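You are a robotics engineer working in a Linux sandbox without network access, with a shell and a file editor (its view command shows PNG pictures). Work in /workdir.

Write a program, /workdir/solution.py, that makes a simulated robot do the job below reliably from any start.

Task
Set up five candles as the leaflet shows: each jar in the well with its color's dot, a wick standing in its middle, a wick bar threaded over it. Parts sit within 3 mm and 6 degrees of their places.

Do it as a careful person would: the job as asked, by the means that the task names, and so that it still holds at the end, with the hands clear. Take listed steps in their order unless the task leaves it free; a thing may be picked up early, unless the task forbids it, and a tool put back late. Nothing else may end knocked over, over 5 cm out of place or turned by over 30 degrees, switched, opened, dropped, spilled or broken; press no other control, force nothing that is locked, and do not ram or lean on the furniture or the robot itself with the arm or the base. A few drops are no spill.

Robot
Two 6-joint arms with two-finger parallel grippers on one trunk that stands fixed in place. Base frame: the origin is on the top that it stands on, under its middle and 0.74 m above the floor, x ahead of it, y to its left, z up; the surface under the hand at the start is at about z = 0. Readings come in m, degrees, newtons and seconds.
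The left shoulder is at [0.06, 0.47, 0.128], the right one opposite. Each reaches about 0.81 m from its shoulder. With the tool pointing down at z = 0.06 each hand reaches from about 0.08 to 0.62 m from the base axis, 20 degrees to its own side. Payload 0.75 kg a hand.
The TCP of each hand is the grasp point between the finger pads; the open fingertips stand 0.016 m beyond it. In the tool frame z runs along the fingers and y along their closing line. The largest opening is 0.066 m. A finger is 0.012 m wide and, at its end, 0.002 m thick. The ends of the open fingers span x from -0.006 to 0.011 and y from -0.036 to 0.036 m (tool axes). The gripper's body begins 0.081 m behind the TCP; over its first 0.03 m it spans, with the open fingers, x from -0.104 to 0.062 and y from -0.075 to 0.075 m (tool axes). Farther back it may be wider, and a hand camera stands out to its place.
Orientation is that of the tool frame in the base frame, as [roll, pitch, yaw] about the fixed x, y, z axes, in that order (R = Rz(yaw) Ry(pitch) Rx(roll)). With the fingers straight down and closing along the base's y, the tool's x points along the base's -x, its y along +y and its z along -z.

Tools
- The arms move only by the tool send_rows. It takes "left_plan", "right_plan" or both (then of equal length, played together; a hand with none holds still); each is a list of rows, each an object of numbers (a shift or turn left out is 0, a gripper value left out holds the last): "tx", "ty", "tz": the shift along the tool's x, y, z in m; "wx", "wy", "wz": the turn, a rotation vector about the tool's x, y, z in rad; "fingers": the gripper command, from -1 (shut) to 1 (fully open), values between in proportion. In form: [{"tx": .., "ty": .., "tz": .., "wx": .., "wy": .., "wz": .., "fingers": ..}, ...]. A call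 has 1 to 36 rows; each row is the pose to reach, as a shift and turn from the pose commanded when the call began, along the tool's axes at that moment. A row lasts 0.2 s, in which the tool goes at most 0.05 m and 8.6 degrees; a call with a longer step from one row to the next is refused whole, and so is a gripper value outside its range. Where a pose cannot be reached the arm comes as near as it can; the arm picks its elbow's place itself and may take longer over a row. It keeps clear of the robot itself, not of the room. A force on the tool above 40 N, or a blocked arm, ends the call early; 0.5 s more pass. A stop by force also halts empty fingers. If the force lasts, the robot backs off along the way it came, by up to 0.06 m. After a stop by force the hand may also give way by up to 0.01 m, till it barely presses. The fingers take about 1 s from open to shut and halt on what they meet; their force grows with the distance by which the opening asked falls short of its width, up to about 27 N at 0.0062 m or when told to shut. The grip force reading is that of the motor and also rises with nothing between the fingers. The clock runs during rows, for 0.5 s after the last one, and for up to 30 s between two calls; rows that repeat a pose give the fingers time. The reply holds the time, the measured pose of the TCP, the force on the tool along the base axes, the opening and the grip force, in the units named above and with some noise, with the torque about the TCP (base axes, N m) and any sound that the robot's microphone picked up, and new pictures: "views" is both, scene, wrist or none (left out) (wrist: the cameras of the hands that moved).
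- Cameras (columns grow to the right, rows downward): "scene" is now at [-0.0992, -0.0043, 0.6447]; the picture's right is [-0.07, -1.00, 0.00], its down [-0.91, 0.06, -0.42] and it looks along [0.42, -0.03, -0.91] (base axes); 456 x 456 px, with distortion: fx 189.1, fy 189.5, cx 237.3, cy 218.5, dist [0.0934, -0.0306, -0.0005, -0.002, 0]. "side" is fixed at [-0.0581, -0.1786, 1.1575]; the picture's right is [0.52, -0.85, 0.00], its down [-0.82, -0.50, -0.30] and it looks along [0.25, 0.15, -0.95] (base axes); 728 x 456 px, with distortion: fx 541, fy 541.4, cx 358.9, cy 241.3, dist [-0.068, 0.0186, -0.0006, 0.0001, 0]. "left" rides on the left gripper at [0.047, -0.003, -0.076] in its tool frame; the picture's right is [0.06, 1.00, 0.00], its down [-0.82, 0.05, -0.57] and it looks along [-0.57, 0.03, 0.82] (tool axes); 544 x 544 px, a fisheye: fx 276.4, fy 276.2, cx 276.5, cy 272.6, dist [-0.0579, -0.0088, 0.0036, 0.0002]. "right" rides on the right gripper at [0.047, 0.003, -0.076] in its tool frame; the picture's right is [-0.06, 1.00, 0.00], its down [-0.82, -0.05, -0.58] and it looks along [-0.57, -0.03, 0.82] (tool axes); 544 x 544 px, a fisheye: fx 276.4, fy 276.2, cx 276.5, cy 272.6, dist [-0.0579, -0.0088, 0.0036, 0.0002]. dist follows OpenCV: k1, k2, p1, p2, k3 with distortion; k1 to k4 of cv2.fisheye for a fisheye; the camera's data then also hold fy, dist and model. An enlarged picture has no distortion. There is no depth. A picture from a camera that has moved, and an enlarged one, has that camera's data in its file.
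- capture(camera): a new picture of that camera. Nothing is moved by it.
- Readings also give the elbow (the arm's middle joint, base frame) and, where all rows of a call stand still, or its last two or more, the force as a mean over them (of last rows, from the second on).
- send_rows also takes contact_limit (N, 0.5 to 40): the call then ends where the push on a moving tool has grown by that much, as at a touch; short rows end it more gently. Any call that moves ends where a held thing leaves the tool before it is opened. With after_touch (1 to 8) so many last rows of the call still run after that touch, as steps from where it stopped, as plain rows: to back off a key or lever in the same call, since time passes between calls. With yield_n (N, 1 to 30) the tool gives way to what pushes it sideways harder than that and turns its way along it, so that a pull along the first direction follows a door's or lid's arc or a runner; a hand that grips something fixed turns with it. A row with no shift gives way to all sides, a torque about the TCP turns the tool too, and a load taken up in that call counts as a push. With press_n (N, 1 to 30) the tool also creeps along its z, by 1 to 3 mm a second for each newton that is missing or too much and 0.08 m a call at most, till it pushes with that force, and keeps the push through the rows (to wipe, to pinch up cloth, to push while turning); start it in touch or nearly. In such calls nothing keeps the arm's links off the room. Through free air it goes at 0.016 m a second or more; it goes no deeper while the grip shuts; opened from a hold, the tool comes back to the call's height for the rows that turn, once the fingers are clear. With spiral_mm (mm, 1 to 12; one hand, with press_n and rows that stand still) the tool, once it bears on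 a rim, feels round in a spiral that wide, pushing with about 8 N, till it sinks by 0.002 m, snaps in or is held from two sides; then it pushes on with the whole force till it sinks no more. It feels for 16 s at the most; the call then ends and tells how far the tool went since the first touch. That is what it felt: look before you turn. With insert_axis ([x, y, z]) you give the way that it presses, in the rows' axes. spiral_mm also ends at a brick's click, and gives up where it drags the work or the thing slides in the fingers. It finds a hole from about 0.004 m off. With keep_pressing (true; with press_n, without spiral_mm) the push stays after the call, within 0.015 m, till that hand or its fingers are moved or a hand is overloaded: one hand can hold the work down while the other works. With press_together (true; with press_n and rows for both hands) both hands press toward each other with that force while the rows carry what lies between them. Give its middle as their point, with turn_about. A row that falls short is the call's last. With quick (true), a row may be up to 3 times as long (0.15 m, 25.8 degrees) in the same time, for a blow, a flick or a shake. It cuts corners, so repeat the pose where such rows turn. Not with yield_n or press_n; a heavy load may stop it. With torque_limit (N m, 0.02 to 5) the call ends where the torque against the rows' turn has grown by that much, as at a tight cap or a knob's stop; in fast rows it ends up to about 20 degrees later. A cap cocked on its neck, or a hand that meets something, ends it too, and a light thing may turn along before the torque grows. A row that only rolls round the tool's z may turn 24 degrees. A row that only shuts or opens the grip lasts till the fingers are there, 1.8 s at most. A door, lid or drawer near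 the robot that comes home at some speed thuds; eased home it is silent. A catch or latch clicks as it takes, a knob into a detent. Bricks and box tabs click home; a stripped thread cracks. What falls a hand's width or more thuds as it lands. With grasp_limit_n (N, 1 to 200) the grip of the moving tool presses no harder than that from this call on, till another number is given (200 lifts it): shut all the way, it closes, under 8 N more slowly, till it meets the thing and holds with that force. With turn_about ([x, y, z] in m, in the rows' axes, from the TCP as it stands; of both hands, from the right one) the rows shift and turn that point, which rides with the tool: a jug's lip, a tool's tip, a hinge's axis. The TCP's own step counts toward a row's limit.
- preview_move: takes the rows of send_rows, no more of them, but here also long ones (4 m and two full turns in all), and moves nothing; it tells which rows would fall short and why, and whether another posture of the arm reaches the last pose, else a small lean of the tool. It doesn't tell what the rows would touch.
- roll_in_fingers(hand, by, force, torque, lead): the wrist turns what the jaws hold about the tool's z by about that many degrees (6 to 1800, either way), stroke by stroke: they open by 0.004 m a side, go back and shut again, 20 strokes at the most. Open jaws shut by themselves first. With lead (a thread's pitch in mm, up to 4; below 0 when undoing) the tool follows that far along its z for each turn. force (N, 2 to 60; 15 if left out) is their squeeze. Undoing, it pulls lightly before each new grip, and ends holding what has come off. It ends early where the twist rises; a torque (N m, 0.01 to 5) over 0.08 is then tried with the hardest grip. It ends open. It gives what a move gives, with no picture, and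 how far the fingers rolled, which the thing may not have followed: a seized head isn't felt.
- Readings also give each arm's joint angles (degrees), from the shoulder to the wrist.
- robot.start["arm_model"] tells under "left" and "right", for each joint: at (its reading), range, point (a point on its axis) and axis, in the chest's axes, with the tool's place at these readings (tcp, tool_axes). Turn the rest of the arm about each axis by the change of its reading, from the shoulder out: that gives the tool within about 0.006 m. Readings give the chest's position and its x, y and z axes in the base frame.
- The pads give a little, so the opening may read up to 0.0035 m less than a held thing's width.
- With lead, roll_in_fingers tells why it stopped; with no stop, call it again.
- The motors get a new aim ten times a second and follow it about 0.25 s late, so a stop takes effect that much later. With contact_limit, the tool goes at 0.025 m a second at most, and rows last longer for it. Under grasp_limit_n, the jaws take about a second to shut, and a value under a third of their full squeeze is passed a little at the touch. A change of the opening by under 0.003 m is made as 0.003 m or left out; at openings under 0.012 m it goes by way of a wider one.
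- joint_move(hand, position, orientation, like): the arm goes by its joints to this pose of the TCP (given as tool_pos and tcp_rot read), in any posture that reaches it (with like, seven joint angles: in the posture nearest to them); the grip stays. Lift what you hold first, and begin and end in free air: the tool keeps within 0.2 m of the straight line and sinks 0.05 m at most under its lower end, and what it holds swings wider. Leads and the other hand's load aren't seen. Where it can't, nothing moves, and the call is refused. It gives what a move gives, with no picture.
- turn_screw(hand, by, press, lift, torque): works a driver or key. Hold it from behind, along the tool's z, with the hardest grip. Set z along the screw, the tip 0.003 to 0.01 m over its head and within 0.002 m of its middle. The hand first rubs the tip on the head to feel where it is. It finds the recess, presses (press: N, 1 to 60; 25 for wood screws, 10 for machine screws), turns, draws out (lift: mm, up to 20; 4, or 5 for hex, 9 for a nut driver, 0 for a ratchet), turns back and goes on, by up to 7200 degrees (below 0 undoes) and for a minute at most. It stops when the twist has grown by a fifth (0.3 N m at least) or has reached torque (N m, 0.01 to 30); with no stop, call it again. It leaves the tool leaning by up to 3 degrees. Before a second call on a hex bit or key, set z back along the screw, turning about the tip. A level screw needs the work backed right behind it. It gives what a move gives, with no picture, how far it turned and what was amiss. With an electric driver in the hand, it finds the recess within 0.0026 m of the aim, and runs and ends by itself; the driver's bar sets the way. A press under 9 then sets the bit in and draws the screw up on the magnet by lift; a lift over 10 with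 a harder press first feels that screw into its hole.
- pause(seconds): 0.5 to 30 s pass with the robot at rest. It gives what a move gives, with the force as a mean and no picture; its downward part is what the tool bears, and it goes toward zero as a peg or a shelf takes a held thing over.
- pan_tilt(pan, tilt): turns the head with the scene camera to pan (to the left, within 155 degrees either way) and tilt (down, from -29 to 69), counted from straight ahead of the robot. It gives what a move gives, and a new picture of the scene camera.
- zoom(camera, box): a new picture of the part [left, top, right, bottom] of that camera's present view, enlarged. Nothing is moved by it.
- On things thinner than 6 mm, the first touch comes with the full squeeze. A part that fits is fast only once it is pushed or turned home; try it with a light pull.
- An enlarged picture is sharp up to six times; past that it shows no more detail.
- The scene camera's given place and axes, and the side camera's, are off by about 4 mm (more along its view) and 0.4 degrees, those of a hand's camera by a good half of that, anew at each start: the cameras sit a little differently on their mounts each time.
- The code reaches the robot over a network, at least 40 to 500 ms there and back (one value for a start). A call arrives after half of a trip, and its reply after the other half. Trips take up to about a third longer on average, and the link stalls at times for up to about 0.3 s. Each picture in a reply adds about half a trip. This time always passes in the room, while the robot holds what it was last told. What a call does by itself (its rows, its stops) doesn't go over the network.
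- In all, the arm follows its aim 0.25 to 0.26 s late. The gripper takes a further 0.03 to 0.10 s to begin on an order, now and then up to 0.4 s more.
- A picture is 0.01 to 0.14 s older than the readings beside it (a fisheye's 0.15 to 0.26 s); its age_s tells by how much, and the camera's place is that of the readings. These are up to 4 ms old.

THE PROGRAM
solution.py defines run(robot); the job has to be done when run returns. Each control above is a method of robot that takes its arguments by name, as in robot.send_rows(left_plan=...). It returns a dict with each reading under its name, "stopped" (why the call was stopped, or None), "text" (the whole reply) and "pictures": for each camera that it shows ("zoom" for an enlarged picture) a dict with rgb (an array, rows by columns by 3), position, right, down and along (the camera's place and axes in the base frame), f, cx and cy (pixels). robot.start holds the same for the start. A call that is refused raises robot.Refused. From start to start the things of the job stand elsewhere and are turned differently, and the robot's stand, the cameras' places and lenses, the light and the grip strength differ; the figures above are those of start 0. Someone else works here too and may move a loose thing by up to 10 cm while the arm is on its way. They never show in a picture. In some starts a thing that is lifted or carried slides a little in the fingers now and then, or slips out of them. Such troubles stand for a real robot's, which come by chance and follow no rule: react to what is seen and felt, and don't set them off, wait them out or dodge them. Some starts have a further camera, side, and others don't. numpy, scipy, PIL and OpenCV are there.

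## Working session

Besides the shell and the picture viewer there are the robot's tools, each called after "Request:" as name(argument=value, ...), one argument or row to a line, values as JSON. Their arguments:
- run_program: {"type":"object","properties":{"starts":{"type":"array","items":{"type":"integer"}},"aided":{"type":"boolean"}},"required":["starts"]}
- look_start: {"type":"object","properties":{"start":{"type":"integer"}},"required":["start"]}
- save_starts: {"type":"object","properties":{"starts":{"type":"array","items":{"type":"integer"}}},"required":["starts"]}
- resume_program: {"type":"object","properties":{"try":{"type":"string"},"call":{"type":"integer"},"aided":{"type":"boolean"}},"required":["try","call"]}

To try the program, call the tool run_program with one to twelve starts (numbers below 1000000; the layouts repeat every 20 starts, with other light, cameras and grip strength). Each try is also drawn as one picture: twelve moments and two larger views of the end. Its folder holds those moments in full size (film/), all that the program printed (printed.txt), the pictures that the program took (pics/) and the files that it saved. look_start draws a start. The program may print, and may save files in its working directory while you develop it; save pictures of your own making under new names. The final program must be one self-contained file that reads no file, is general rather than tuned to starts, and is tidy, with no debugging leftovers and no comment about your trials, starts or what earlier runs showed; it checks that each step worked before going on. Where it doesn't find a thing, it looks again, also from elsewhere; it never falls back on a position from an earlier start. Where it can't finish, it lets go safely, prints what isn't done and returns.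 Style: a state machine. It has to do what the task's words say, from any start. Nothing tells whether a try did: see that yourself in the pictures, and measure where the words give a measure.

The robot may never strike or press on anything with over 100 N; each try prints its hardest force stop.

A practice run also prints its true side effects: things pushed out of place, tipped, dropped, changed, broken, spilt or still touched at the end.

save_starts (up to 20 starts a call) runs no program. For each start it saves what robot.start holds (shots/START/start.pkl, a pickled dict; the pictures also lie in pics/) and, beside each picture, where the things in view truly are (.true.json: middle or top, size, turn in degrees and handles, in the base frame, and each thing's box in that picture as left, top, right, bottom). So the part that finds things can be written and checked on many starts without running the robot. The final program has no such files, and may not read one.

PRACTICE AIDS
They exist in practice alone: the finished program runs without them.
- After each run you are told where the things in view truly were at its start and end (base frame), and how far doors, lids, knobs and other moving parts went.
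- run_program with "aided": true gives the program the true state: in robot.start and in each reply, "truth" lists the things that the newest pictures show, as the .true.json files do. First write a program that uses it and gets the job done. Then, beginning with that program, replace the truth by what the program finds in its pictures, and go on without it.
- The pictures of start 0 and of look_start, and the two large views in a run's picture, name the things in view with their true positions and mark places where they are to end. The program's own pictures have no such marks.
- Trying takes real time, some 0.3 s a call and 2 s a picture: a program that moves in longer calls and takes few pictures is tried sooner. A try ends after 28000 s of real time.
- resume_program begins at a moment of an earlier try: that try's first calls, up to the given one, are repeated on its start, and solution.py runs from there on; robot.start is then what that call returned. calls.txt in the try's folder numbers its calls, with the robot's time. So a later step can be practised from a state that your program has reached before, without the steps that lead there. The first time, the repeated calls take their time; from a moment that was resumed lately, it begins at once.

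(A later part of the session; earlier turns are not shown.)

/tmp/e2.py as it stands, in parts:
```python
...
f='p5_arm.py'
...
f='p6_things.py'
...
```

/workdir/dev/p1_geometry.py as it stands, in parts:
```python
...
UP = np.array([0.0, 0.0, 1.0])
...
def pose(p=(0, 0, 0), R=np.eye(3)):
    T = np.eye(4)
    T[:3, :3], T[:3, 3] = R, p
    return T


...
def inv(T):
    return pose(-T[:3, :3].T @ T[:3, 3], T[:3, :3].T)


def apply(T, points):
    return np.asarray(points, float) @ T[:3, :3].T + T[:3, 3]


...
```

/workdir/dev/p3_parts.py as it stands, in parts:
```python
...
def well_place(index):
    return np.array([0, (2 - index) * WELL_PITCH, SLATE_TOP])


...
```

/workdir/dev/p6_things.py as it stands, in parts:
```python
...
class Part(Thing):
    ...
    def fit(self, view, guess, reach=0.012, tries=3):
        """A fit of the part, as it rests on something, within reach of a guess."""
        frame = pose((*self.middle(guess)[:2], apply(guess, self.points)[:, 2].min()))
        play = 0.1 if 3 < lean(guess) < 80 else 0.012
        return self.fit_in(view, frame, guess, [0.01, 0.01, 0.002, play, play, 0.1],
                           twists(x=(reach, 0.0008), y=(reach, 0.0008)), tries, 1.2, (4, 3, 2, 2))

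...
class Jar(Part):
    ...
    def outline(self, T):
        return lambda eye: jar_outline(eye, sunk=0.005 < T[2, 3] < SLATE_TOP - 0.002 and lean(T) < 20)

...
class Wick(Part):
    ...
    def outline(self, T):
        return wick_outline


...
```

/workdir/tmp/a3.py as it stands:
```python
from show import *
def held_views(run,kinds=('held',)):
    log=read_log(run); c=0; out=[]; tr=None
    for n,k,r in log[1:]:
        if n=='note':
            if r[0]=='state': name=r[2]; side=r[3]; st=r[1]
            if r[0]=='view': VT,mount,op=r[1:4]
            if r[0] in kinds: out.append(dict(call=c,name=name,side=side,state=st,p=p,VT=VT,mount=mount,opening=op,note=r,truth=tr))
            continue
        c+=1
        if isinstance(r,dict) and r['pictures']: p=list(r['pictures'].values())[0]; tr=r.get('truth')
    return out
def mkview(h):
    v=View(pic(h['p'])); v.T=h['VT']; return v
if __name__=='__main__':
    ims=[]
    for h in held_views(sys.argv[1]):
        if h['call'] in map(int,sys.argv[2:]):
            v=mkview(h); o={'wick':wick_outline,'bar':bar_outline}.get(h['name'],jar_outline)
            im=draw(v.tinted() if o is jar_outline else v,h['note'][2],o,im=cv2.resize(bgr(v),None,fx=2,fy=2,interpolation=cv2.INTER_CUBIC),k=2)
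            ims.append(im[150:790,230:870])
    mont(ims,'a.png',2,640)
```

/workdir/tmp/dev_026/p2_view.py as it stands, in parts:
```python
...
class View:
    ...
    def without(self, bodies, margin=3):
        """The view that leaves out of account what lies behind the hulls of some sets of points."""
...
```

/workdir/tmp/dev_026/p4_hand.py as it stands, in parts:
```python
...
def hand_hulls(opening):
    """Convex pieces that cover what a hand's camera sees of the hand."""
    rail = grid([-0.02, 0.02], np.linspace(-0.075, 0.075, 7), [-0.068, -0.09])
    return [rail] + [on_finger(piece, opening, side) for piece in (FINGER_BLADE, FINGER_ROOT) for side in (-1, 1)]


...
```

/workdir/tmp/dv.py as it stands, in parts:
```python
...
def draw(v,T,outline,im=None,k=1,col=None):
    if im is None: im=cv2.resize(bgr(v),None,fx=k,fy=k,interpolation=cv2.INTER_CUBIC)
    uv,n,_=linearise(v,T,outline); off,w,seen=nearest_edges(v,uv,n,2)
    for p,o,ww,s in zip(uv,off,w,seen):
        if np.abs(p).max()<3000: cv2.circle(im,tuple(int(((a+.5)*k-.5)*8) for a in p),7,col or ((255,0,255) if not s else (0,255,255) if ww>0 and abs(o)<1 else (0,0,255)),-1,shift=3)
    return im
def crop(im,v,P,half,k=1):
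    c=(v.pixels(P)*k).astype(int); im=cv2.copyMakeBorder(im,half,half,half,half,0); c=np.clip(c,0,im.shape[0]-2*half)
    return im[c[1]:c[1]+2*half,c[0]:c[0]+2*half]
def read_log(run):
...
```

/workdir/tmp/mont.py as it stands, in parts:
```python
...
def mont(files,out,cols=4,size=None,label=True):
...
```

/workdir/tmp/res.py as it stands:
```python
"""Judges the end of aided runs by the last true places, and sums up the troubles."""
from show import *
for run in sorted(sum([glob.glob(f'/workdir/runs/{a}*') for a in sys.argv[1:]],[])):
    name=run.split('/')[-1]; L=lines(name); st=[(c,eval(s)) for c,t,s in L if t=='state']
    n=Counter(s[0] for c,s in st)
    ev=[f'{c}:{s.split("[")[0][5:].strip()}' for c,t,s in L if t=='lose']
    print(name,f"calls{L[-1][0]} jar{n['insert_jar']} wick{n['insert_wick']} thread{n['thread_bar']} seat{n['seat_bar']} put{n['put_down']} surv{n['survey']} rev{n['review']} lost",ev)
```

```bash
cd /workdir/tmp; python3 res.py 027; python3 show.py 027_start36 0 2000 check,lose,review | cut -c1-150
```

```text
027_start36 calls508 jar5 wick5 thread5 seat7 put3 surv1 rev1 lost ['109:green jar', '111:green jar']
63 check p079 q0.93 [0.4 1.0 -0.0][0.2 -0.3 0.0]
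87 check p107 q0.97 [0.6 1.0 -0.4][0.2 -0.4 0.0]
109 check p132 q0.62 [3.0 5.1 -2.7][1.0 -0.8 0.0]
109 lose p132 green jar [257.0 -152.2 8.7] lean0.0 yaw60 -> green jar[307.0 -142.3 45.9] lean89.8 yaw136 missing0
111 lose p134 green jar [307.0 -142.3 45.9] lean89.8 yaw136 -> green jar[256.8 -151.6 9.4] lean0.0 yaw-0 missing0
113 check p136 q0.90 [-0.3 0.7 -0.2][-0.0 0.3 0.0]
136 check p161 q0.75 [1.2 0.5 -0.4][-0.1 -0.3 0.0]
182 check p211 q0.91 [0.7 0.8 -0.5][0.4 -0.1 0.0]
209 check p239 q0.92 [-0.7 0.5 -0.1][0.1 -0.2 0.0]
233 check p263 q0.94 [-0.5 0.6 0.3][0.2 -0.2 0.0]
257 check p287 q0.98 [-0.5 0.4 -0.1][0.1 -0.1 0.0]
280 check p310 q0.97 [0.3 1.1 -0.4][0.1 -0.1 0.0]
307 check p337 q0.97 [-0.1 -0.0 -0.8][0.1 -0.2 0.0]
338 check p369 q0.87 [-0.4 0.3 1.3][-0.0 -0.3 0.3]
375 check p407 q0.92 [-1.1 1.4 -0.1][-0.1 0.1 -0.0]
402 check p434 q0.92 [-1.1 0.8 0.1][-0.0 0.1 -0.5]
456 check p488 q0.89 [-0.4 1.2 1.4][0.0 -0.5 -0.7]
500 check p532 q0.97 [0.4 0.3 -0.3][-0.0 0.3 -0.1]
504 review p536 bar 0.9634 [1.7 0.0 -0.7][0.0 0.9 0.5]
505 review p537 bar 0.939 [-0.4 1.3 -0.9][-0.1 0.9 -0.1]
506 review p538 bar 0.9512 [-0.2 0.3 -1.4][0.0 0.9 -0.5]
507 review p539 bar 0.9681 [1.9 0.5 -0.9][0.2 0.7 -0.9]
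508 review p540 bar 0.9787 [0.9 -0.4 -1.0][0.2 0.8 -0.4]
```

Request:
run_program(
  starts=[41,42,45,46,47,48,49,20,23,33,39],
  aided=true,
)

```text
start 41: the program ran to its end; ended at 843 s after 535 calls; force stops 0; side effects: none; picture: runs/028_start41/film.png
truly, at the start (base frame, m): red candle jar middle [0.377, -0.425, 0.031], turned -48.0 degrees; waxed wick middle [0.381, -0.182, 0.051], turned -85.0 degrees; wick bar middle [0.376, 0.067, 0.008], turned 87.0 degrees; yellow candle jar middle [0.264, -0.506, 0.031], turned -89.0 degrees; waxed wick middle [0.384, -0.222, 0.051], turned -85.0 degrees; wick bar middle [0.366, -0.055, 0.008], turned 163.0 degrees; green candle jar middle [0.103, 0.248, 0.031], turned 80.0 degrees; waxed wick middle [0.387, -0.262, 0.051], turned -85.0 degrees; wick bar middle [0.381, -0.001, 0.008], turned 1.0 degrees; blue candle jar middle [0.358, 0.198, 0.031], turned -89.0 degrees; waxed wick middle [0.391, -0.302, 0.051], turned -85.0 degrees; wick bar middle [0.48, -0.114, 0.008], turned -64.0 degrees; purple candle jar middle [0.299, 0.322, 0.031], turned -76.0 degrees; waxed wick middle [0.394, -0.342, 0.051], turned -85.0 degrees; wick bar middle [0.494, 0.005, 0.008], turned -84.0 degrees; wick holder middle [0.387, -0.262, 0.006], turned -85.0 degrees
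truly, at the end (base frame, m): red candle jar middle [0.259, 0.064, 0.04], turned 13.0 degrees; waxed wick middle [0.26, -0.017, 0.061], turned -104.0 degrees; wick bar middle [0.259, 0.063, 0.074], turned -180.0 degrees; yellow candle jar middle [0.26, -0.017, 0.04], turned -15.0 degrees; waxed wick middle [0.26, -0.1, 0.061], turned -104.0 degrees; wick bar middle [0.261, -0.017, 0.074], turned -180.0 degrees; green candle jar middle [0.26, -0.101, 0.04], turned 80.0 degrees; waxed wick middle [0.261, -0.182, 0.061], turned -104.0 degrees; wick bar middle [0.262, -0.182, 0.074], turned 0.0 degrees; blue candle jar middle [0.261, -0.182, 0.04], turned -165.0 degrees; waxed wick middle [0.26, -0.263, 0.061], turned -60.0 degrees; wick bar middle [0.26, -0.1, 0.074], turned 180.0 degrees; purple candle jar middle [0.26, -0.263, 0.04], turned -166.0 degrees; waxed wick middle [0.259, 0.064, 0.061], turned -60.0 degrees; wick bar middle [0.261, -0.262, 0.074], turned -180.0 degrees; red mosaic tile middle [0.257, 0.5, 0.008], turned -65.0 degrees
All five candles are set up.

start 42: the program ran to its end; ended at 1016 s after 560 calls; force stops 0; side effects: none; picture: runs/028_start42/film.png
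truly, at the start (base frame, m): red candle jar middle [0.44, -0.451, 0.031], turned 166.0 degrees; waxed wick middle [0.418, -0.193, 0.051], turned -100.0 degrees; wick bar middle [0.403, 0.063, 0.008], turned -89.0 degrees; yellow candle jar middle [0.258, -0.405, 0.031], turned 128.0 degrees; waxed wick middle [0.411, -0.233, 0.051], turned -100.0 degrees; wick bar middle [0.485, -0.061, 0.008], turned 38.0 degrees; green candle jar middle [0.528, 0.245, 0.031], turned -1.0 degrees; waxed wick middle [0.405, -0.272, 0.051], turned -100.0 degrees; wick bar middle [0.402, -0.035, 0.008], turned -70.0 degrees; blue candle jar middle [0.314, 0.294, 0.031], turned -96.0 degrees; waxed wick middle [0.398, -0.311, 0.051], turned -100.0 degrees; wick bar middle [0.336, 0.174, 0.008], turned -156.0 degrees; purple candle jar middle [0.232, 0.172, 0.031], turned 42.0 degrees; waxed wick middle [0.391, -0.351, 0.051], turned -100.0 degrees; wick bar middle [0.453, 0.113, 0.008], turned -89.0 degrees; pouring slate middle [0.254, -0.1, 0.009], turned -90.0 degrees
truly, at the end (base frame, m): red candle jar middle [0.261, 0.064, 0.04], turned -119.0 degrees; waxed wick middle [0.259, -0.017, 0.061], turned -104.0 degrees; wick bar middle [0.261, 0.063, 0.074], turned 0.0 degrees; yellow candle jar middle [0.26, -0.017, 0.04], turned 174.0 degrees; waxed wick middle [0.26, -0.1, 0.061], turned -104.0 degrees; wick bar middle [0.261, -0.1, 0.074], turned 0.0 degrees; green candle jar middle [0.261, -0.1, 0.04], turned -46.0 degrees; waxed wick middle [0.26, -0.182, 0.061], turned -103.0 degrees; wick bar middle [0.259, -0.016, 0.074], turned -180.0 degrees; blue candle jar middle [0.261, -0.182, 0.04], turned 174.0 degrees; waxed wick middle [0.26, -0.263, 0.061], turned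 -74.0 degrees; wick bar middle [0.26, -0.262, 0.074], turned 0.0 degrees; purple candle jar middle [0.26, -0.263, 0.04], turned 13.0 degrees; waxed wick middle [0.26, 0.063, 0.061], turned -75.0 degrees; wick bar middle [0.261, -0.181, 0.074], turned 180.0 degrees; red mosaic tile middle [0.257, 0.5, 0.008], turned -65.0 degrees
check: the purple jar is not in its place
All five candles are set up.

start 45: the program ran to its end; ended at 895 s after 545 calls; force stops 0; side effects: none; picture: runs/028_start45/film.png
truly, at the start (base frame, m): red candle jar middle [0.281, -0.508, 0.031], turned 103.0 degrees; waxed wick middle [0.381, -0.233, 0.051], turned -109.0 degrees; wick bar middle [0.37, -0.147, 0.008], turned 150.0 degrees; yellow candle jar middle [0.243, -0.632, 0.031], turned -36.0 degrees; waxed wick middle [0.368, -0.27, 0.051], turned -109.0 degrees; wick bar middle [0.111, 0.117, 0.008], turned -173.0 degrees; green candle jar middle [0.147, 0.209, 0.031], turned 148.0 degrees; waxed wick middle [0.355, -0.308, 0.051], turned -109.0 degrees; wick bar middle [0.498, 0.055, 0.008], turned -10.0 degrees; blue candle jar middle [0.308, 0.147, 0.031], turned -78.0 degrees; waxed wick middle [0.342, -0.346, 0.051], turned -109.0 degrees; wick bar middle [0.36, -0.053, 0.008], turned -177.0 degrees; purple candle jar middle [0.329, 0.256, 0.031], turned 96.0 degrees; waxed wick middle [0.329, -0.384, 0.051], turned -109.0 degrees; wick bar middle [0.349, 0.028, 0.008], turned 82.0 degrees; pouring slate middle [0.204, -0.15, 0.009], turned -90.0 degrees
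truly, at the end (base frame, m): red candle jar middle [0.21, 0.015, 0.04], turned -168.0 degrees; waxed wick middle [0.211, -0.067, 0.061], turned -89.0 degrees; wick bar middle [0.21, -0.15, 0.074], turned -180.0 degrees; yellow candle jar middle [0.211, -0.068, 0.04], turned 84.0 degrees; waxed wick middle [0.21, -0.151, 0.061], turned -104.0 degrees; wick bar middle [0.209, -0.231, 0.074], turned 0.0 degrees; green candle jar middle [0.21, -0.15, 0.04], turned 133.0 degrees; waxed wick middle [0.21, -0.232, 0.061], turned -104.0 degrees; wick bar middle [0.211, -0.313, 0.074], turned -180.0 degrees; blue candle jar middle [0.21, -0.231, 0.04], turned -94.0 degrees; waxed wick middle [0.21, -0.314, 0.061], turned -90.0 degrees; wick bar middle [0.212, -0.067, 0.074], turned -180.0 degrees; purple candle jar middle [0.21, -0.314, 0.04], turned 169.0 degrees; waxed wick middle [0.21, 0.014, 0.061], turned -76.0 degrees; wick bar middle [0.211, 0.014, 0.074], turned -180.0 degrees; blue mosaic tile middle [0.21, 0.55, 0.008], turned -10.0 degrees
check: the blue jar is not in its place
All five candles are set up.

start 46: the program ran to its end; ended at 1060 s after 565 calls; force stops 0; side effects: none; picture: runs/028_start46/film.png
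truly, at the start (base frame, m): red candle jar middle [0.254, -0.541, 0.031], turned -176.0 degrees; waxed wick middle [0.395, -0.152, 0.051], turned -104.0 degrees; wick bar middle [0.363, 0.051, 0.008], turned -26.0 degrees; yellow candle jar middle [0.346, -0.533, 0.031], turned -10.0 degrees; waxed wick middle [0.386, -0.19, 0.051], turned -104.0 degrees; wick bar middle [0.496, 0.117, 0.008], turned 126.0 degrees; green candle jar middle [0.28, 0.219, 0.031], turned -13.0 degrees; waxed wick middle [0.376, -0.229, 0.051], turned -104.0 degrees; wick bar middle [0.368, 0.188, 0.008], turned 123.0 degrees; blue candle jar middle [0.472, 0.273, 0.031], turned -18.0 degrees; waxed wick middle [0.367, -0.268, 0.051], turned -104.0 degrees; wick bar middle [0.457, -0.071, 0.008], turned -84.0 degrees; purple candle jar middle [0.36, 0.391, 0.031], turned -167.0 degrees; waxed wick middle [0.358, -0.307, 0.051], turned -104.0 degrees; wick bar middle [0.374, -0.091, 0.008], turned 8.0 degrees; pouring slate middle [0.254, -0.1, 0.009], turned -90.0 degrees
truly, at the end (base frame, m): red candle jar middle [0.26, 0.065, 0.04], turned -100.0 degrees; waxed wick middle [0.26, -0.018, 0.061], turned -104.0 degrees; wick bar middle [0.26, -0.262, 0.074], turned -180.0 degrees; yellow candle jar middle [0.26, -0.018, 0.04], turned 65.0 degrees; waxed wick middle [0.259, -0.1, 0.061], turned -104.0 degrees; wick bar middle [0.261, -0.018, 0.074], turned -180.0 degrees; green candle jar middle [0.26, -0.101, 0.04], turned -42.0 degrees; waxed wick middle [0.26, -0.182, 0.061], turned -103.0 degrees; wick bar middle [0.261, 0.064, 0.074], turned -180.0 degrees; blue candle jar middle [0.26, -0.181, 0.04], turned -62.0 degrees; waxed wick middle [0.261, -0.263, 0.061], turned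 -90.0 degrees; wick bar middle [0.259, -0.099, 0.074], turned -180.0 degrees; purple candle jar middle [0.26, -0.263, 0.04], turned 134.0 degrees; waxed wick middle [0.26, 0.064, 0.061], turned -76.0 degrees; wick bar middle [0.262, -0.182, 0.074], turned 0.0 degrees; red mosaic tile middle [0.257, 0.5, 0.008], turned -65.0 degrees
All five candles are set up.

start 47: the program ran to its end; ended at 1037 s after 575 calls; force stops 0; side effects: none; picture: runs/028_start47/film.png
truly, at the start (base frame, m): red candle jar middle [0.336, -0.415, 0.031], turned -178.0 degrees; waxed wick middle [0.409, -0.175, 0.051], turned -106.0 degrees; wick bar middle [0.379, -0.04, 0.008], turned 18.0 degrees; yellow candle jar middle [0.425, -0.42, 0.031], turned 53.0 degrees; waxed wick middle [0.398, -0.213, 0.051], turned -106.0 degrees; wick bar middle [0.484, 0.063, 0.008], turned 153.0 degrees; green candle jar middle [0.129, 0.223, 0.031], turned 114.0 degrees; waxed wick middle [0.387, -0.252, 0.051], turned -106.0 degrees; wick bar middle [0.468, -0.173, 0.008], turned -96.0 degrees; blue candle jar middle [0.293, 0.222, 0.031], turned -161.0 degrees; waxed wick middle [0.376, -0.29, 0.051], turned -106.0 degrees; wick bar middle [0.543, 0.157, 0.008], turned 26.0 degrees; purple candle jar middle [0.24, 0.338, 0.031], turned -48.0 degrees; waxed wick middle [0.365, -0.329, 0.051], turned -106.0 degrees; wick bar middle [0.37, -0.092, 0.008], turned 170.0 degrees; pouring slate middle [0.254, -0.1, 0.009], turned -90.0 degrees
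truly, at the end (base frame, m): red candle jar middle [0.261, 0.064, 0.04], turned -118.0 degrees; waxed wick middle [0.261, -0.017, 0.061], turned -104.0 degrees; wick bar middle [0.26, -0.018, 0.074], turned 0.0 degrees; yellow candle jar middle [0.261, -0.017, 0.04], turned 68.0 degrees; waxed wick middle [0.26, -0.1, 0.061], turned -104.0 degrees; wick bar middle [0.26, 0.064, 0.074], turned 180.0 degrees; green candle jar middle [0.26, -0.101, 0.04], turned 116.0 degrees; waxed wick middle [0.261, -0.182, 0.061], turned -104.0 degrees; wick bar middle [0.26, -0.182, 0.074], turned -180.0 degrees; blue candle jar middle [0.261, -0.181, 0.04], turned 125.0 degrees; waxed wick middle [0.261, -0.264, 0.061], turned -90.0 degrees; wick bar middle [0.26, -0.264, 0.074], turned 180.0 degrees; purple candle jar middle [0.261, -0.264, 0.04], turned -124.0 degrees; waxed wick middle [0.261, 0.064, 0.061], turned -76.0 degrees; wick bar middle [0.26, -0.101, 0.074], turned 180.0 degrees; red mosaic tile middle [0.257, 0.5, 0.008], turned -65.0 degrees
All five candles are set up.

start 48: the program ran to its end; ended at 977 s after 580 calls; force stops 0; side effects: none; picture: runs/028_start48/film.png
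truly, at the start (base frame, m): red candle jar middle [0.215, -0.502, 0.031], turned -80.0 degrees; waxed wick middle [0.358, -0.194, 0.051], turned -86.0 degrees; wick bar middle [0.369, -0.006, 0.008], turned -168.0 degrees; yellow candle jar middle [0.341, -0.448, 0.031], turned -153.0 degrees; waxed wick middle [0.361, -0.234, 0.051], turned -86.0 degrees; wick bar middle [0.396, 0.224, 0.008], turned -87.0 degrees; green candle jar middle [0.068, 0.137, 0.031], turned 37.0 degrees; waxed wick middle [0.364, -0.274, 0.051], turned -86.0 degrees; wick bar middle [0.319, -0.115, 0.008], turned -59.0 degrees; blue candle jar middle [0.324, 0.101, 0.031], turned 120.0 degrees; waxed wick middle [0.367, -0.314, 0.051], turned -86.0 degrees; wick bar middle [0.309, -0.047, 0.008], turned -178.0 degrees; purple candle jar middle [0.224, 0.234, 0.031], turned 158.0 degrees; waxed wick middle [0.37, -0.354, 0.051], turned -86.0 degrees; wick bar middle [0.474, 0.086, 0.008], turned 39.0 degrees; leaflet middle [0.56, -0.406, 0.133], turned -91.0 degrees
truly, at the end (base frame, m): red candle jar middle [0.211, 0.065, 0.04], turned 45.0 degrees; waxed wick middle [0.21, -0.017, 0.061], turned -89.0 degrees; wick bar middle [0.212, -0.1, 0.074], turned 180.0 degrees; yellow candle jar middle [0.21, -0.017, 0.04], turned -94.0 degrees; waxed wick middle [0.211, -0.1, 0.061], turned -104.0 degrees; wick bar middle [0.211, 0.064, 0.074], turned 0.0 degrees; green candle jar middle [0.211, -0.1, 0.04], turned 52.0 degrees; waxed wick middle [0.21, -0.181, 0.061], turned -104.0 degrees; wick bar middle [0.211, -0.017, 0.074], turned 180.0 degrees; blue candle jar middle [0.21, -0.181, 0.04], turned 120.0 degrees; waxed wick middle [0.21, -0.263, 0.061], turned -45.0 degrees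; wick bar middle [0.21, -0.18, 0.074], turned -180.0 degrees; purple candle jar middle [0.21, -0.263, 0.04], turned -44.0 degrees; waxed wick middle [0.21, 0.064, 0.061], turned -63.0 degrees; wick bar middle [0.209, -0.263, 0.074], turned 180.0 degrees; red mosaic tile middle [0.207, 0.5, 0.008], turned -65.0 degrees
carry: stopped in row 11 (right hand): the held thing left the tool; the commanded pose is now the measured one
carry: stopped in row 9 (right hand): the held thing left the tool; the commanded pose is now the measured one
carry: stopped in row 9 (left hand): the held thing left the tool; the commanded pose is now the measured one
All five candles are set up.

start 49: the program ran to its end; ended at 938 s after 523 calls; force stops 0; side effects: none; picture: runs/028_start49/film.png
truly, at the start (base frame, m): red candle jar middle [0.271, -0.512, 0.031], turned -11.0 degrees; waxed wick middle [0.312, -0.134, 0.051], turned -95.0 degrees; wick bar middle [0.44, -0.062, 0.008], turned 23.0 degrees; yellow candle jar middle [0.298, -0.392, 0.031], turned 129.0 degrees; waxed wick middle [0.309, -0.174, 0.051], turned -95.0 degrees; wick bar middle [0.342, 0.14, 0.008], turned -146.0 degrees; green candle jar middle [0.126, 0.272, 0.031], turned -57.0 degrees; waxed wick middle [0.305, -0.214, 0.051], turned -95.0 degrees; wick bar middle [0.484, 0.032, 0.008], turned -116.0 degrees; blue candle jar middle [0.366, 0.24, 0.031], turned 124.0 degrees; waxed wick middle [0.302, -0.254, 0.051], turned -95.0 degrees; wick bar middle [0.315, 0.029, 0.008], turned 171.0 degrees; purple candle jar middle [0.316, 0.392, 0.031], turned -170.0 degrees; waxed wick middle [0.299, -0.294, 0.051], turned -95.0 degrees; wick bar middle [0.322, -0.068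, 0.008], turned -158.0 degrees; wick holder middle [0.305, -0.214, 0.006], turned -95.0 degrees
truly, at the end (base frame, m): red candle jar middle [0.21, 0.114, 0.04], turned 79.0 degrees; waxed wick middle [0.21, -0.051, 0.061], turned -89.0 degrees; wick bar middle [0.209, -0.133, 0.074], turned 0.0 degrees; yellow candle jar middle [0.211, 0.033, 0.04], turned -171.0 degrees; waxed wick middle [0.21, -0.133, 0.061], turned -104.0 degrees; wick bar middle [0.211, 0.033, 0.074], turned -180.0 degrees; green candle jar middle [0.21, -0.051, 0.04], turned -58.0 degrees; waxed wick middle [0.209, -0.214, 0.061], turned -74.0 degrees; wick bar middle [0.209, -0.213, 0.074], turned -180.0 degrees; blue candle jar middle [0.21, -0.133, 0.04], turned 79.0 degrees; waxed wick middle [0.211, 0.033, 0.061], turned -76.0 degrees; wick bar middle [0.209, 0.114, 0.074], turned -180.0 degrees; purple candle jar middle [0.21, -0.213, 0.04], turned -169.0 degrees; waxed wick middle [0.209, 0.114, 0.061], turned -76.0 degrees; wick bar middle [0.21, -0.05, 0.074], turned -180.0 degrees; red mosaic tile middle [0.207, 0.55, 0.008], turned -65.0 degrees
All five candles are set up.

start 20: the program ran to its end; ended at 1198 s after 603 calls; force stops 0; side effects: none; picture: runs/028_start20/film.png
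truly, at the start (base frame, m): red candle jar middle [0.394, -0.389, 0.031], turned 82.0 degrees; waxed wick middle [0.314, -0.097, 0.051], turned -86.0 degrees; wick bar middle [0.412, -0.128, 0.008], turned -133.0 degrees; yellow candle jar middle [0.334, -0.512, 0.031], turned 169.0 degrees; waxed wick middle [0.317, -0.137, 0.051], turned -86.0 degrees; wick bar middle [0.022, 0.228, 0.008], turned 32.0 degrees; green candle jar middle [0.16, 0.364, 0.031], turned -16.0 degrees; waxed wick middle [0.32, -0.177, 0.051], turned -86.0 degrees; wick bar middle [0.304, 0.117, 0.008], turned 100.0 degrees; blue candle jar middle [0.253, 0.213, 0.031], turned -61.0 degrees; waxed wick middle [0.323, -0.216, 0.051], turned -86.0 degrees; wick bar middle [0.379, 0.242, 0.008], turned 27.0 degrees; purple candle jar middle [0.437, 0.342, 0.031], turned 29.0 degrees; waxed wick middle [0.326, -0.256, 0.051], turned -86.0 degrees; wick bar middle [0.403, 0.029, 0.008], turned -59.0 degrees; leaflet middle [0.553, -0.418, 0.133], turned -92.0 degrees
truly, at the end (base frame, m): red candle jar middle [0.21, 0.115, 0.04], turned 142.0 degrees; waxed wick middle [0.211, 0.115, 0.061], turned -76.0 degrees; wick bar middle [0.21, -0.051, 0.074], turned -180.0 degrees; yellow candle jar middle [0.211, 0.032, 0.04], turned -116.0 degrees; waxed wick middle [0.21, -0.051, 0.061], turned -89.0 degrees; wick bar middle [0.21, 0.115, 0.074], turned 180.0 degrees; green candle jar middle [0.21, -0.051, 0.04], turned 179.0 degrees; waxed wick middle [0.21, -0.133, 0.061], turned -104.0 degrees; wick bar middle [0.21, -0.213, 0.074], turned 0.0 degrees; blue candle jar middle [0.21, -0.133, 0.04], turned -91.0 degrees; waxed wick middle [0.21, -0.214, 0.061], turned -73.0 degrees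; wick bar middle [0.209, -0.133, 0.074], turned 180.0 degrees; purple candle jar middle [0.211, -0.213, 0.04], turned -16.0 degrees; waxed wick middle [0.21, 0.032, 0.061], turned -76.0 degrees; wick bar middle [0.21, 0.033, 0.074], turned 0.0 degrees; red mosaic tile middle [0.207, 0.55, 0.008], turned -65.0 degrees
take: out of reach
take: out of reach
take: out of reach
All five candles are set up.

start 23: the program ran to its end; ended at 958 s after 554 calls; force stops 0; side effects: none; picture: runs/028_start23/film.png
truly, at the start (base frame, m): red candle jar middle [0.232, -0.497, 0.031], turned -131.0 degrees; waxed wick middle [0.309, -0.106, 0.051], turned -87.0 degrees; wick bar middle [0.32, 0.148, 0.008], turned 13.0 degrees; yellow candle jar middle [0.211, -0.403, 0.031], turned -156.0 degrees; waxed wick middle [0.311, -0.146, 0.051], turned -87.0 degrees; wick bar middle [0.337, 0.097, 0.008], turned -2.0 degrees; green candle jar middle [0.397, 0.324, 0.031], turned 162.0 degrees; waxed wick middle [0.313, -0.186, 0.051], turned -87.0 degrees; wick bar middle [0.465, 0.095, 0.008], turned 125.0 degrees; blue candle jar middle [0.194, 0.263, 0.031], turned -74.0 degrees; waxed wick middle [0.315, -0.225, 0.051], turned -87.0 degrees; wick bar middle [0.289, 0.016, 0.008], turned 93.0 degrees; purple candle jar middle [0.304, 0.353, 0.031], turned -128.0 degrees; waxed wick middle [0.317, -0.265, 0.051], turned -87.0 degrees; wick bar middle [0.415, -0.061, 0.008], turned -47.0 degrees; wick holder middle [0.313, -0.186, 0.006], turned -87.0 degrees
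truly, at the end (base frame, m): red candle jar middle [0.21, 0.115, 0.04], turned -32.0 degrees; waxed wick middle [0.21, 0.114, 0.061], turned -77.0 degrees; wick bar middle [0.209, -0.132, 0.074], turned -180.0 degrees; yellow candle jar middle [0.211, 0.032, 0.04], turned -111.0 degrees; waxed wick middle [0.209, -0.051, 0.061], turned -89.0 degrees; wick bar middle [0.211, 0.115, 0.074], turned 0.0 degrees; green candle jar middle [0.21, -0.051, 0.04], turned 117.0 degrees; waxed wick middle [0.209, -0.133, 0.061], turned -104.0 degrees; wick bar middle [0.21, 0.032, 0.074], turned 180.0 degrees; blue candle jar middle [0.21, -0.133, 0.04], turned -89.0 degrees; waxed wick middle [0.211, -0.214, 0.061], turned -74.0 degrees; wick bar middle [0.211, -0.214, 0.074], turned 0.0 degrees; purple candle jar middle [0.211, -0.214, 0.04], turned -113.0 degrees; waxed wick middle [0.21, 0.032, 0.061], turned -76.0 degrees; wick bar middle [0.209, -0.05, 0.074], turned -180.0 degrees; red mosaic tile middle [0.207, 0.55, 0.008], turned -65.0 degrees
All five candles are set up.

start 33: the program ran to its end; ended at 1006 s after 611 calls; force stops 0; side effects: none; picture: runs/028_start33/film.png
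truly, at the start (base frame, m): red candle jar middle [0.169, -0.37, 0.031], turned -140.0 degrees; waxed wick middle [0.358, -0.151, 0.051], turned -92.0 degrees; wick bar middle [0.485, 0.072, 0.008], turned -107.0 degrees; yellow candle jar middle [0.405, -0.48, 0.031], turned -13.0 degrees; waxed wick middle [0.357, -0.191, 0.051], turned -92.0 degrees; wick bar middle [0.463, -0.166, 0.008], turned -66.0 degrees; green candle jar middle [0.119, 0.139, 0.031], turned -58.0 degrees; waxed wick middle [0.355, -0.231, 0.051], turned -92.0 degrees; wick bar middle [0.328, 0.213, 0.008], turned -175.0 degrees; blue candle jar middle [0.525, 0.253, 0.031], turned -111.0 degrees; waxed wick middle [0.354, -0.271, 0.051], turned -92.0 degrees; wick bar middle [0.414, -0.023, 0.008], turned 173.0 degrees; purple candle jar middle [0.245, 0.32, 0.031], turned 109.0 degrees; waxed wick middle [0.352, -0.311, 0.051], turned -92.0 degrees; wick bar middle [0.41, 0.179, 0.008], turned 121.0 degrees; leaflet middle [0.607, -0.415, 0.133], turned -90.0 degrees
truly, at the end (base frame, m): red candle jar middle [0.26, 0.065, 0.04], turned -77.0 degrees; waxed wick middle [0.26, -0.017, 0.061], turned -104.0 degrees; wick bar middle [0.262, -0.264, 0.074], turned -180.0 degrees; yellow candle jar middle [0.261, -0.017, 0.04], turned 47.0 degrees; waxed wick middle [0.261, -0.1, 0.061], turned -104.0 degrees; wick bar middle [0.259, -0.017, 0.074], turned 180.0 degrees; green candle jar middle [0.26, -0.1, 0.04], turned -88.0 degrees; waxed wick middle [0.261, -0.181, 0.061], turned -104.0 degrees; wick bar middle [0.261, -0.181, 0.074], turned 0.0 degrees; blue candle jar middle [0.26, -0.181, 0.04], turned 160.0 degrees; waxed wick middle [0.261, -0.264, 0.061], turned -74.0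 degrees; wick bar middle [0.261, -0.099, 0.074], turned 180.0 degrees; purple candle jar middle [0.261, -0.264, 0.04], turned 79.0 degrees; waxed wick middle [0.259, 0.064, 0.061], turned -76.0 degrees; wick bar middle [0.26, 0.064, 0.074], turned -180.0 degrees; red mosaic tile middle [0.257, 0.5, 0.008], turned -65.0 degrees
All five candles are set up.

start 39: the program ran to its end; ended at 1025 s after 597 calls; force stops 0; side effects: none; picture: runs/028_start39/film.png
truly, at the start (base frame, m): red candle jar middle [0.083, -0.309, 0.031], turned -136.0 degrees; waxed wick middle [0.336, -0.146, 0.051], turned -80.0 degrees; wick bar middle [0.304, 0.194, 0.008], turned 43.0 degrees; yellow candle jar middle [0.247, -0.451, 0.031], turned 72.0 degrees; waxed wick middle [0.343, -0.185, 0.051], turned -80.0 degrees; wick bar middle [0.511, 0.17, 0.008], turned 105.0 degrees; green candle jar middle [0.152, 0.255, 0.031], turned -128.0 degrees; waxed wick middle [0.35, -0.225, 0.051], turned -80.0 degrees; wick bar middle [0.316, 0.074, 0.008], turned -20.0 degrees; blue candle jar middle [0.252, 0.324, 0.031], turned 113.0 degrees; waxed wick middle [0.357, -0.264, 0.051], turned -80.0 degrees; wick bar middle [0.335, -0.004, 0.008], turned 4.0 degrees; purple candle jar middle [0.343, 0.364, 0.031], turned -108.0 degrees; waxed wick middle [0.363, -0.303, 0.051], turned -80.0 degrees; wick bar middle [0.326, -0.056, 0.008], turned 1.0 degrees; wick holder middle [0.35, -0.225, 0.006], turned -80.0 degrees
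truly, at the end (base frame, m): red candle jar middle [0.21, 0.063, 0.04], turned -166.0 degrees; waxed wick middle [0.211, -0.017, 0.061], turned -89.0 degrees; wick bar middle [0.211, -0.264, 0.074], turned 0.0 degrees; yellow candle jar middle [0.21, -0.017, 0.04], turned 147.0 degrees; waxed wick middle [0.211, -0.101, 0.061], turned -105.0 degrees; wick bar middle [0.21, -0.181, 0.074], turned 0.0 degrees; green candle jar middle [0.211, -0.101, 0.04], turned -143.0 degrees; waxed wick middle [0.21, -0.181, 0.061], turned -104.0 degrees; wick bar middle [0.209, 0.064, 0.074], turned 0.0 degrees; blue candle jar middle [0.21, -0.182, 0.04], turned 19.0 degrees; waxed wick middle [0.21, -0.264, 0.061], turned -59.0 degrees; wick bar middle [0.211, -0.1, 0.074], turned 0.0 degrees; purple candle jar middle [0.21, -0.263, 0.04], turned -107.0 degrees; waxed wick middle [0.209, 0.063, 0.061], turned -76.0 degrees; wick bar middle [0.211, -0.017, 0.074], turned 0.0 degrees; red mosaic tile middle [0.207, 0.5, 0.008], turned -65.0 degrees
insert_jar: out of reach
All five candles are set up.
```

```bash
cd /workdir/tmp; python3 res.py 028; python3 a15.py 027 028; python3 a21.py 027 028; python3 - <<'EOF'
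from show import *
log=read_log('028_start41'); r=[r for n,k,r in log if isinstance(r,dict) and r.get('truth')][-1]; print(r['truth'][:3])
EOF
```

```text
028_start20 calls603 jar6 wick5 thread5 seat5 put3 surv4 rev1 lost []
028_start23 calls554 jar5 wick6 thread5 seat5 put3 surv1 rev1 lost ['41:red jar']
028_start33 calls611 jar7 wick5 thread5 seat5 put4 surv1 rev1 lost ['44:red jar']
028_start39 calls597 jar7 wick6 thread5 seat5 put4 surv1 rev1 lost []
028_start41 calls535 jar6 wick7 thread5 seat6 put2 surv1 rev1 lost []
028_start42 calls560 jar6 wick5 thread5 seat5 put3 surv1 rev1 lost ['218:purple jar', '422:bar']
028_start45 calls545 jar5 wick5 thread5 seat5 put3 surv2 rev1 lost ['156:blue jar', '196:purple jar']
028_start46 calls565 jar7 wick5 thread5 seat6 put3 surv1 rev1 lost []
028_start47 calls575 jar9 wick5 thread5 seat5 put3 surv1 rev1 lost []
028_start48 calls580 jar5 wick5 thread5 seat5 put2 surv4 rev1 lost ['46:red jar', '95:yellow jar', '212:purple jar']
028_start49 calls523 jar7 wick5 thread5 seat5 put1 surv1 rev1 lost []
20 86 r 1 r534 t10 y2 bias [-0.7 0.4 0.6] pos [0.6 0.6 2.6] d0 [0.3 0.5 8.0] d1 [0.3 0.5 8.0] w-0.3 False
33 57 r 0 r563 t16 y6 bias [-0.2 -0.0 -0.3] pos [-0.1 -0.2 3.7] d0 [-1.6 -0.7 8.5] d1 [-1.6 -0.7 8.5] w0.6 False
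33 194 r 3 r346 t0 y5 bias [-0.6 0.1 0.7] pos [1.6 -0.3 3.7] d0 [0.5 -0.3 9.1] d1 [0.5 -0.3 9.1] w1.6 False
39 87 r 1 r480 t0 y4 bias [-0.7 0.3 0.1] pos [0.5 -0.5 4.1] d0 [0.7 -0.6 8.4] d1 [0.7 -0.6 8.4] w0.4 False
41 166 r 3 r347 t0 y5 bias [-0.2 -0.5 0.4] pos [1.1 0.3 3.5] d0 [0.8 0.7 9.3] d1 [0.8 0.7 9.3] w1.2 False
42 164 r 3 r354 t1 y6 bias [-0.0 -0.8 -0.1] pos [1.1 -0.5 2.9] d0 [0.6 -0.1 8.5] d1 [0.6 -0.1 8.5] w0.3 False
46 165 r 3 r354 t1 y5 bias [-0.1 -0.3 -0.1] pos [1.2 -0.3 2.9] d0 [1.4 -0.2 9.4] d1 [1.4 -0.2 9.4] w0.2 False
46 176 r 3 r354 t1 y5 bias [-0.0 -0.4 -0.1] pos [1.0 -0.4 3.9] d0 [0.5 -0.2 9.0] d1 [0.5 -0.2 9.0] w0.9 False
47 51 r 0 r564 t10 y6 bias [-0.7 -0.1 0.0] pos [0.3 0.1 3.0] d0 [-1.1 0.4 8.0] d1 [-1.1 0.4 8.0] w0.5 False
47 65 r 0 r564 t10 y5 bias [-0.6 -0.3 0.4] pos [0.2 0.2 5.4] d0 [-0.3 0.2 9.3] d1 [-0.3 0.2 9.3] w0.5 False
47 71 r 0 r564 t10 y6 bias [-0.1 -0.3 0.2] pos [0.8 0.0 5.2] d0 [0.0 -0.1 8.0] d1 [0.0 -0.1 8.0] w0.7 False
47 104 r 1 r488 t1 y-5 bias [-0.2 -0.2 0.5] pos [0.7 0.2 2.5] d0 [1.0 0.3 8.5] d1 [1.0 0.3 8.5] w0.1 False
49 112 l 2 r540 t10 y-1 bias [-1.1 -0.3 -0.1] pos [0.5 0.2 1.9] d0 [0.7 0.2 8.3] d1 [0.7 0.2 8.3] w-0.6 False
49 151 l 3 r620 t20 y1 bias [-0.6 0.2 -0.1] pos [1.5 0.7 5.9] d0 [1.0 0.5 8.5] d1 [1.0 0.5 8.5] w0.5 False
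True 60
   bias [-0.44  0.06  0.29] [0.48 0.57 0.42]
   pos [0.79 0.03 3.39] [0.61 0.38 1.08]
   al [ 0.1  -0.03  0.11] [0.33 0.38 1.08]
   d0 [-1.05 -0.    5.16] [0.4  0.45 1.  ]
   d1 [ 0.11 -0.06  0.14] [0.36 0.35 0.33]
False 14
   bias [-0.42 -0.17  0.15] [0.33 0.32 0.3 ]
   pos [0.79 0.   3.65] [0.48 0.37 1.12]
   al [ 0.04 -0.   -0.15] [0.39 0.37 1.12]
   d0 [0.32 0.04 8.65] [0.81 0.42 0.47]
   d1 [0.32 0.04 8.65] [0.81 0.42 0.47]
23 234 l 0 r384 t31 y7 q0.77 pre [0.1 0.4 6.5] pos [-0.5 0.6 -1.3] bias [2.3 0.9 -1.6] foot [-1.6 -0.4] lean [0.6 -0.2] 1
39 362 r 3 r329 t1 y-2 q0.82 pre [1.3 0.4 4.3] pos [-0.3 0.3 -0.9] bias [0.3 0.3 -1.2] foot [-1.6 0.0] lean [0.6 0.1] 1
41 288 r 2 r414 t1 y-2 q0.85 pre [-0.2 -0.0 3.1] pos [-1.7 -0.2 2.0] bias [0.6 -0.1 0.7] foot [-0.6 -0.0] lean [1.8 -0.5] 1
41 317 r 3 r348 t1 y5 q0.82 pre [1.5 -0.9 5.8] pos [2.1 -0.7 2.6] bias [-0.2 -0.9 0.3] foot [2.1 0.1] lean [0.1 -0.2] 0
True 60
   bias0 [ 0.27 -0.01 -0.78] [0.68 0.53 0.88]
   pos0 [1.09 0.04 5.09] [0.81 0.57 0.97]
   bias [ 0.34  0.03 -0.92] [0.8  0.49 0.82]
   pos [ 0.21  0.01 -0.34] [0.83 0.67 0.97]
   foot [-0.49  0.01  8.  ] [0.55 0.46 0.  ]
False 4
   bias0 [ 0.7  -0.06 -1.14] [0.96 0.46 1.36]
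   pos0 [ 0.69 -0.05  4.91] [0.71 0.52 1.33]
   bias [ 0.74  0.05 -0.43] [0.94 0.67 0.98]
   pos [-0.12  0.02  0.63] [1.38 0.5  1.74]
   foot [-0.43 -0.06  8.  ] [1.52 0.19 0.  ]
[{'name': 'red candle jar', 'centre': [0.259, 0.064, 0.04], 'size': [0.056, 0.056, 0.062], 'yaw': 13.0, 'tilt': 0, 'foot_top_z': [0.009, 0.071]}, {'name': 'waxed wick', 'centre': [0.26, -0.017, 0.061], 'size': [0.02, 0.02, 0.09], 'yaw': -104.0, 'tilt': 0, 'foot_top_z': [0.016, 0.106]}, {'name': 'wick bar', 'centre': [0.259, 0.063, 0.074], 'size': [0.076, 0.016, 0.016], 'yaw': -180.0, 'tilt': 0, 'foot_top_z': [0.066, 0.082]}]
```

```bash
cd /workdir/tmp; python3 show.py 028_start42 210 225 check,lose,slate,near,plan | cut -c1-170;  python3 show.py 028_start45 150 205 check,lose,slate,near,plan | cut -c1-170; python3 show.py 027_start36 105 115 check,lose,slate,near,plan | cut -c1-170; cat > b9.py <<'EOF'
from a3 import *
ims=[]
for name,call,well in (('027_start36',109,2),('028_start42',218,4),('028_start45',196,3),('028_start45',156,3)):
    log=read_log(name); sv=[r for n,k,r in log if n=='note' and r[0]=='survey'][0]; slate=sv[1]
    for h in held_views(name,('check',)):
        if h['call']==call:
            v=mkview(h); v=v.without([apply(v.T@inv(h['mount']),hull) for hull in hand_hulls(h['opening'])])
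            seat=slate@pose((0,well_place(well)[1],Jar.seat)); j=Jar('red'); f=j.fit(v,seat,0.003)
            for T in (seat,f.T): ims.append(crop(draw(v,T,j.outline(seat),k=2),v,apply(seat,0.04*UP),220,2))
mont(ims,'a.png',4,440)
EOF
python3 b9.py
```

```text
212 slate p244 q0.55 n70 [0.3 -0.2 0.2][-0.0 -0.1 0.0]
215 slate p248 q0.35 n45 [0.3 -0.2 0.0][-0.0 -0.1 0.0]
218 slate p251 q0.44 n56 [0.1 -0.1 -0.4][-0.1 -0.1 0.0]
218 check p251 q0.78 [2.6 3.0 -1.7][0.6 -0.8 0.0]
218 lose p251 purple jar [265.9 -263.0 8.7] lean0.0 yaw45 -> purple jar[267.7 -262.5 6.9] lean3.1 yaw48 missing0
219 plan purple jar right cost0.1 tilt3 at[269 -258 59] goal[265 -264 9]
221 slate p254 q0.56 n86 [0.1 -0.2 0.2][0.0 -0.1 -0.1]
221 check p254 q0.93 [0.2 0.8 -0.2][0.0 0.0 0.0]
222 plan wick right cost3.5 tilt20 at[400 -353 90] goal[263 64 16]
224 slate p257 q0.12 n15 [-0.1 0.5 0.5][-0.0 0.0 0.0]
224 near p257 q0.94 [-2.5 4.6 -1.3][-0.0 -0.4 -0.0] lean0.4
150 slate p177 q0.76 n117 [0.5 -0.0 -0.1][-0.1 -0.0 -0.1]
153 slate p180 q0.54 n83 [0.8 0.1 0.4][-0.0 -0.0 -0.1]
156 slate p183 q0.85 n131 [-0.1 0.1 0.0][-0.0 -0.1 0.0]
156 check p183 q0.66 [2.8 4.5 -2.3][0.9 -0.9 0.0]
156 lose p183 blue jar [208.9 -234.1 8.7] lean0.0 yaw60 -> bar[370.4 -151.4 -0.2] lean0.0 yaw150 missing1
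163 plan blue jar right cost0.0 tilt0 at[210 -231 61] goal[209 -234 9]
165 slate p192 q0.99 n173 [-0.2 0.1 0.7][0.2 -0.0 0.0]
165 check p192 q0.87 [0.1 1.2 -0.7][0.2 0.1 0.0]
166 plan purple jar left cost3.7 tilt0 at[334 251 51] goal[100 60 0]
169 slate p196 q0.25 n32 [-0.1 0.8 -1.1][-0.1 -0.0 0.0]
169 near p196 q0.96 [-0.8 0.1 3.2][0.5 0.1 0.0] lean0.5
171 slate p198 q0.02 n2 [-0.0 0.4 -0.7][-0.1 -0.0 -0.0]
171 near p198 q0.96 [-0.2 0.6 -1.3][0.5 0.2 0.0] lean0.5
178 slate p206 q0.00 n0 [0.0 0.0 0.0][0.0 0.0 0.0]
182 slate p210 q0.03 n4 [0.0 0.1 -0.0][-0.0 0.0 -0.0]
187 plan purple jar right cost0.4 tilt0 at[100 62 52] goal[209 -316 9]
194 slate p222 q0.36 n48 [-0.1 -0.3 -0.6][-0.0 0.0 -0.0]
194 near p222 q0.81 [1.1 -0.4 -0.1][-0.2 -0.2 0.0] lean0.2
196 slate p225 q0.20 n27 [0.1 -0.5 -0.4][-0.0 0.0 -0.0]
196 near p225 q0.33 [-3.7 -8.1 -0.6][0.1 -0.2 0.0] lean0.2
196 lose p225 purple jar [100.3 59.4 -0.1] lean0.0 yaw-9 -> purple jar[110.3 -34.7 0.2] lean0.0 yaw0 missing0
197 plan purple jar right cost0.5 tilt0 at[112 -34 52] goal[209 -316 9]
199 slate p228 q0.72 n96 [0.6 -0.5 -0.7][0.0 -0.0 0.0]
199 near p228 q0.87 [0.3 -0.7 -0.5][-0.7 -0.2 0.0] lean0.8
201 slate p230 q0.54 n72 [0.4 -0.5 -0.2][0.0 -0.0 0.0]
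201 near p230 q0.88 [0.1 -0.2 -0.2][-0.9 -0.3 0.0] lean1.0
106 slate p128 q0.51 n79 [0.6 -0.3 0.1][-0.1 -0.2 -0.0]
109 slate p132 q0.86 n132 [0.5 -0.2 -0.2][-0.0 -0.2 -0.0]
109 check p132 q0.62 [3.0 5.1 -2.7][1.0 -0.8 0.0]
109 lose p132 green jar [257.0 -152.2 8.7] lean0.0 yaw60 -> green jar[307.0 -142.3 45.9] lean89.8 yaw136 missing0
111 lose p134 green jar [307.0 -142.3 45.9] lean89.8 yaw136 -> green jar[256.8 -151.6 9.4] lean0.0 yaw-0 missing0
111 plan green jar right cost0.0 tilt0 at[258 -150 61] goal[257 -152 9]
113 slate p136 q0.99 n177 [0.4 -0.0 -0.1][0.1 -0.1 0.0]
113 check p136 q0.90 [-0.3 0.7 -0.2][-0.0 0.3 0.0]
114 plan blue jar right cost2.4 tilt30 at[143 155 53] goal[257 -234 9]
```

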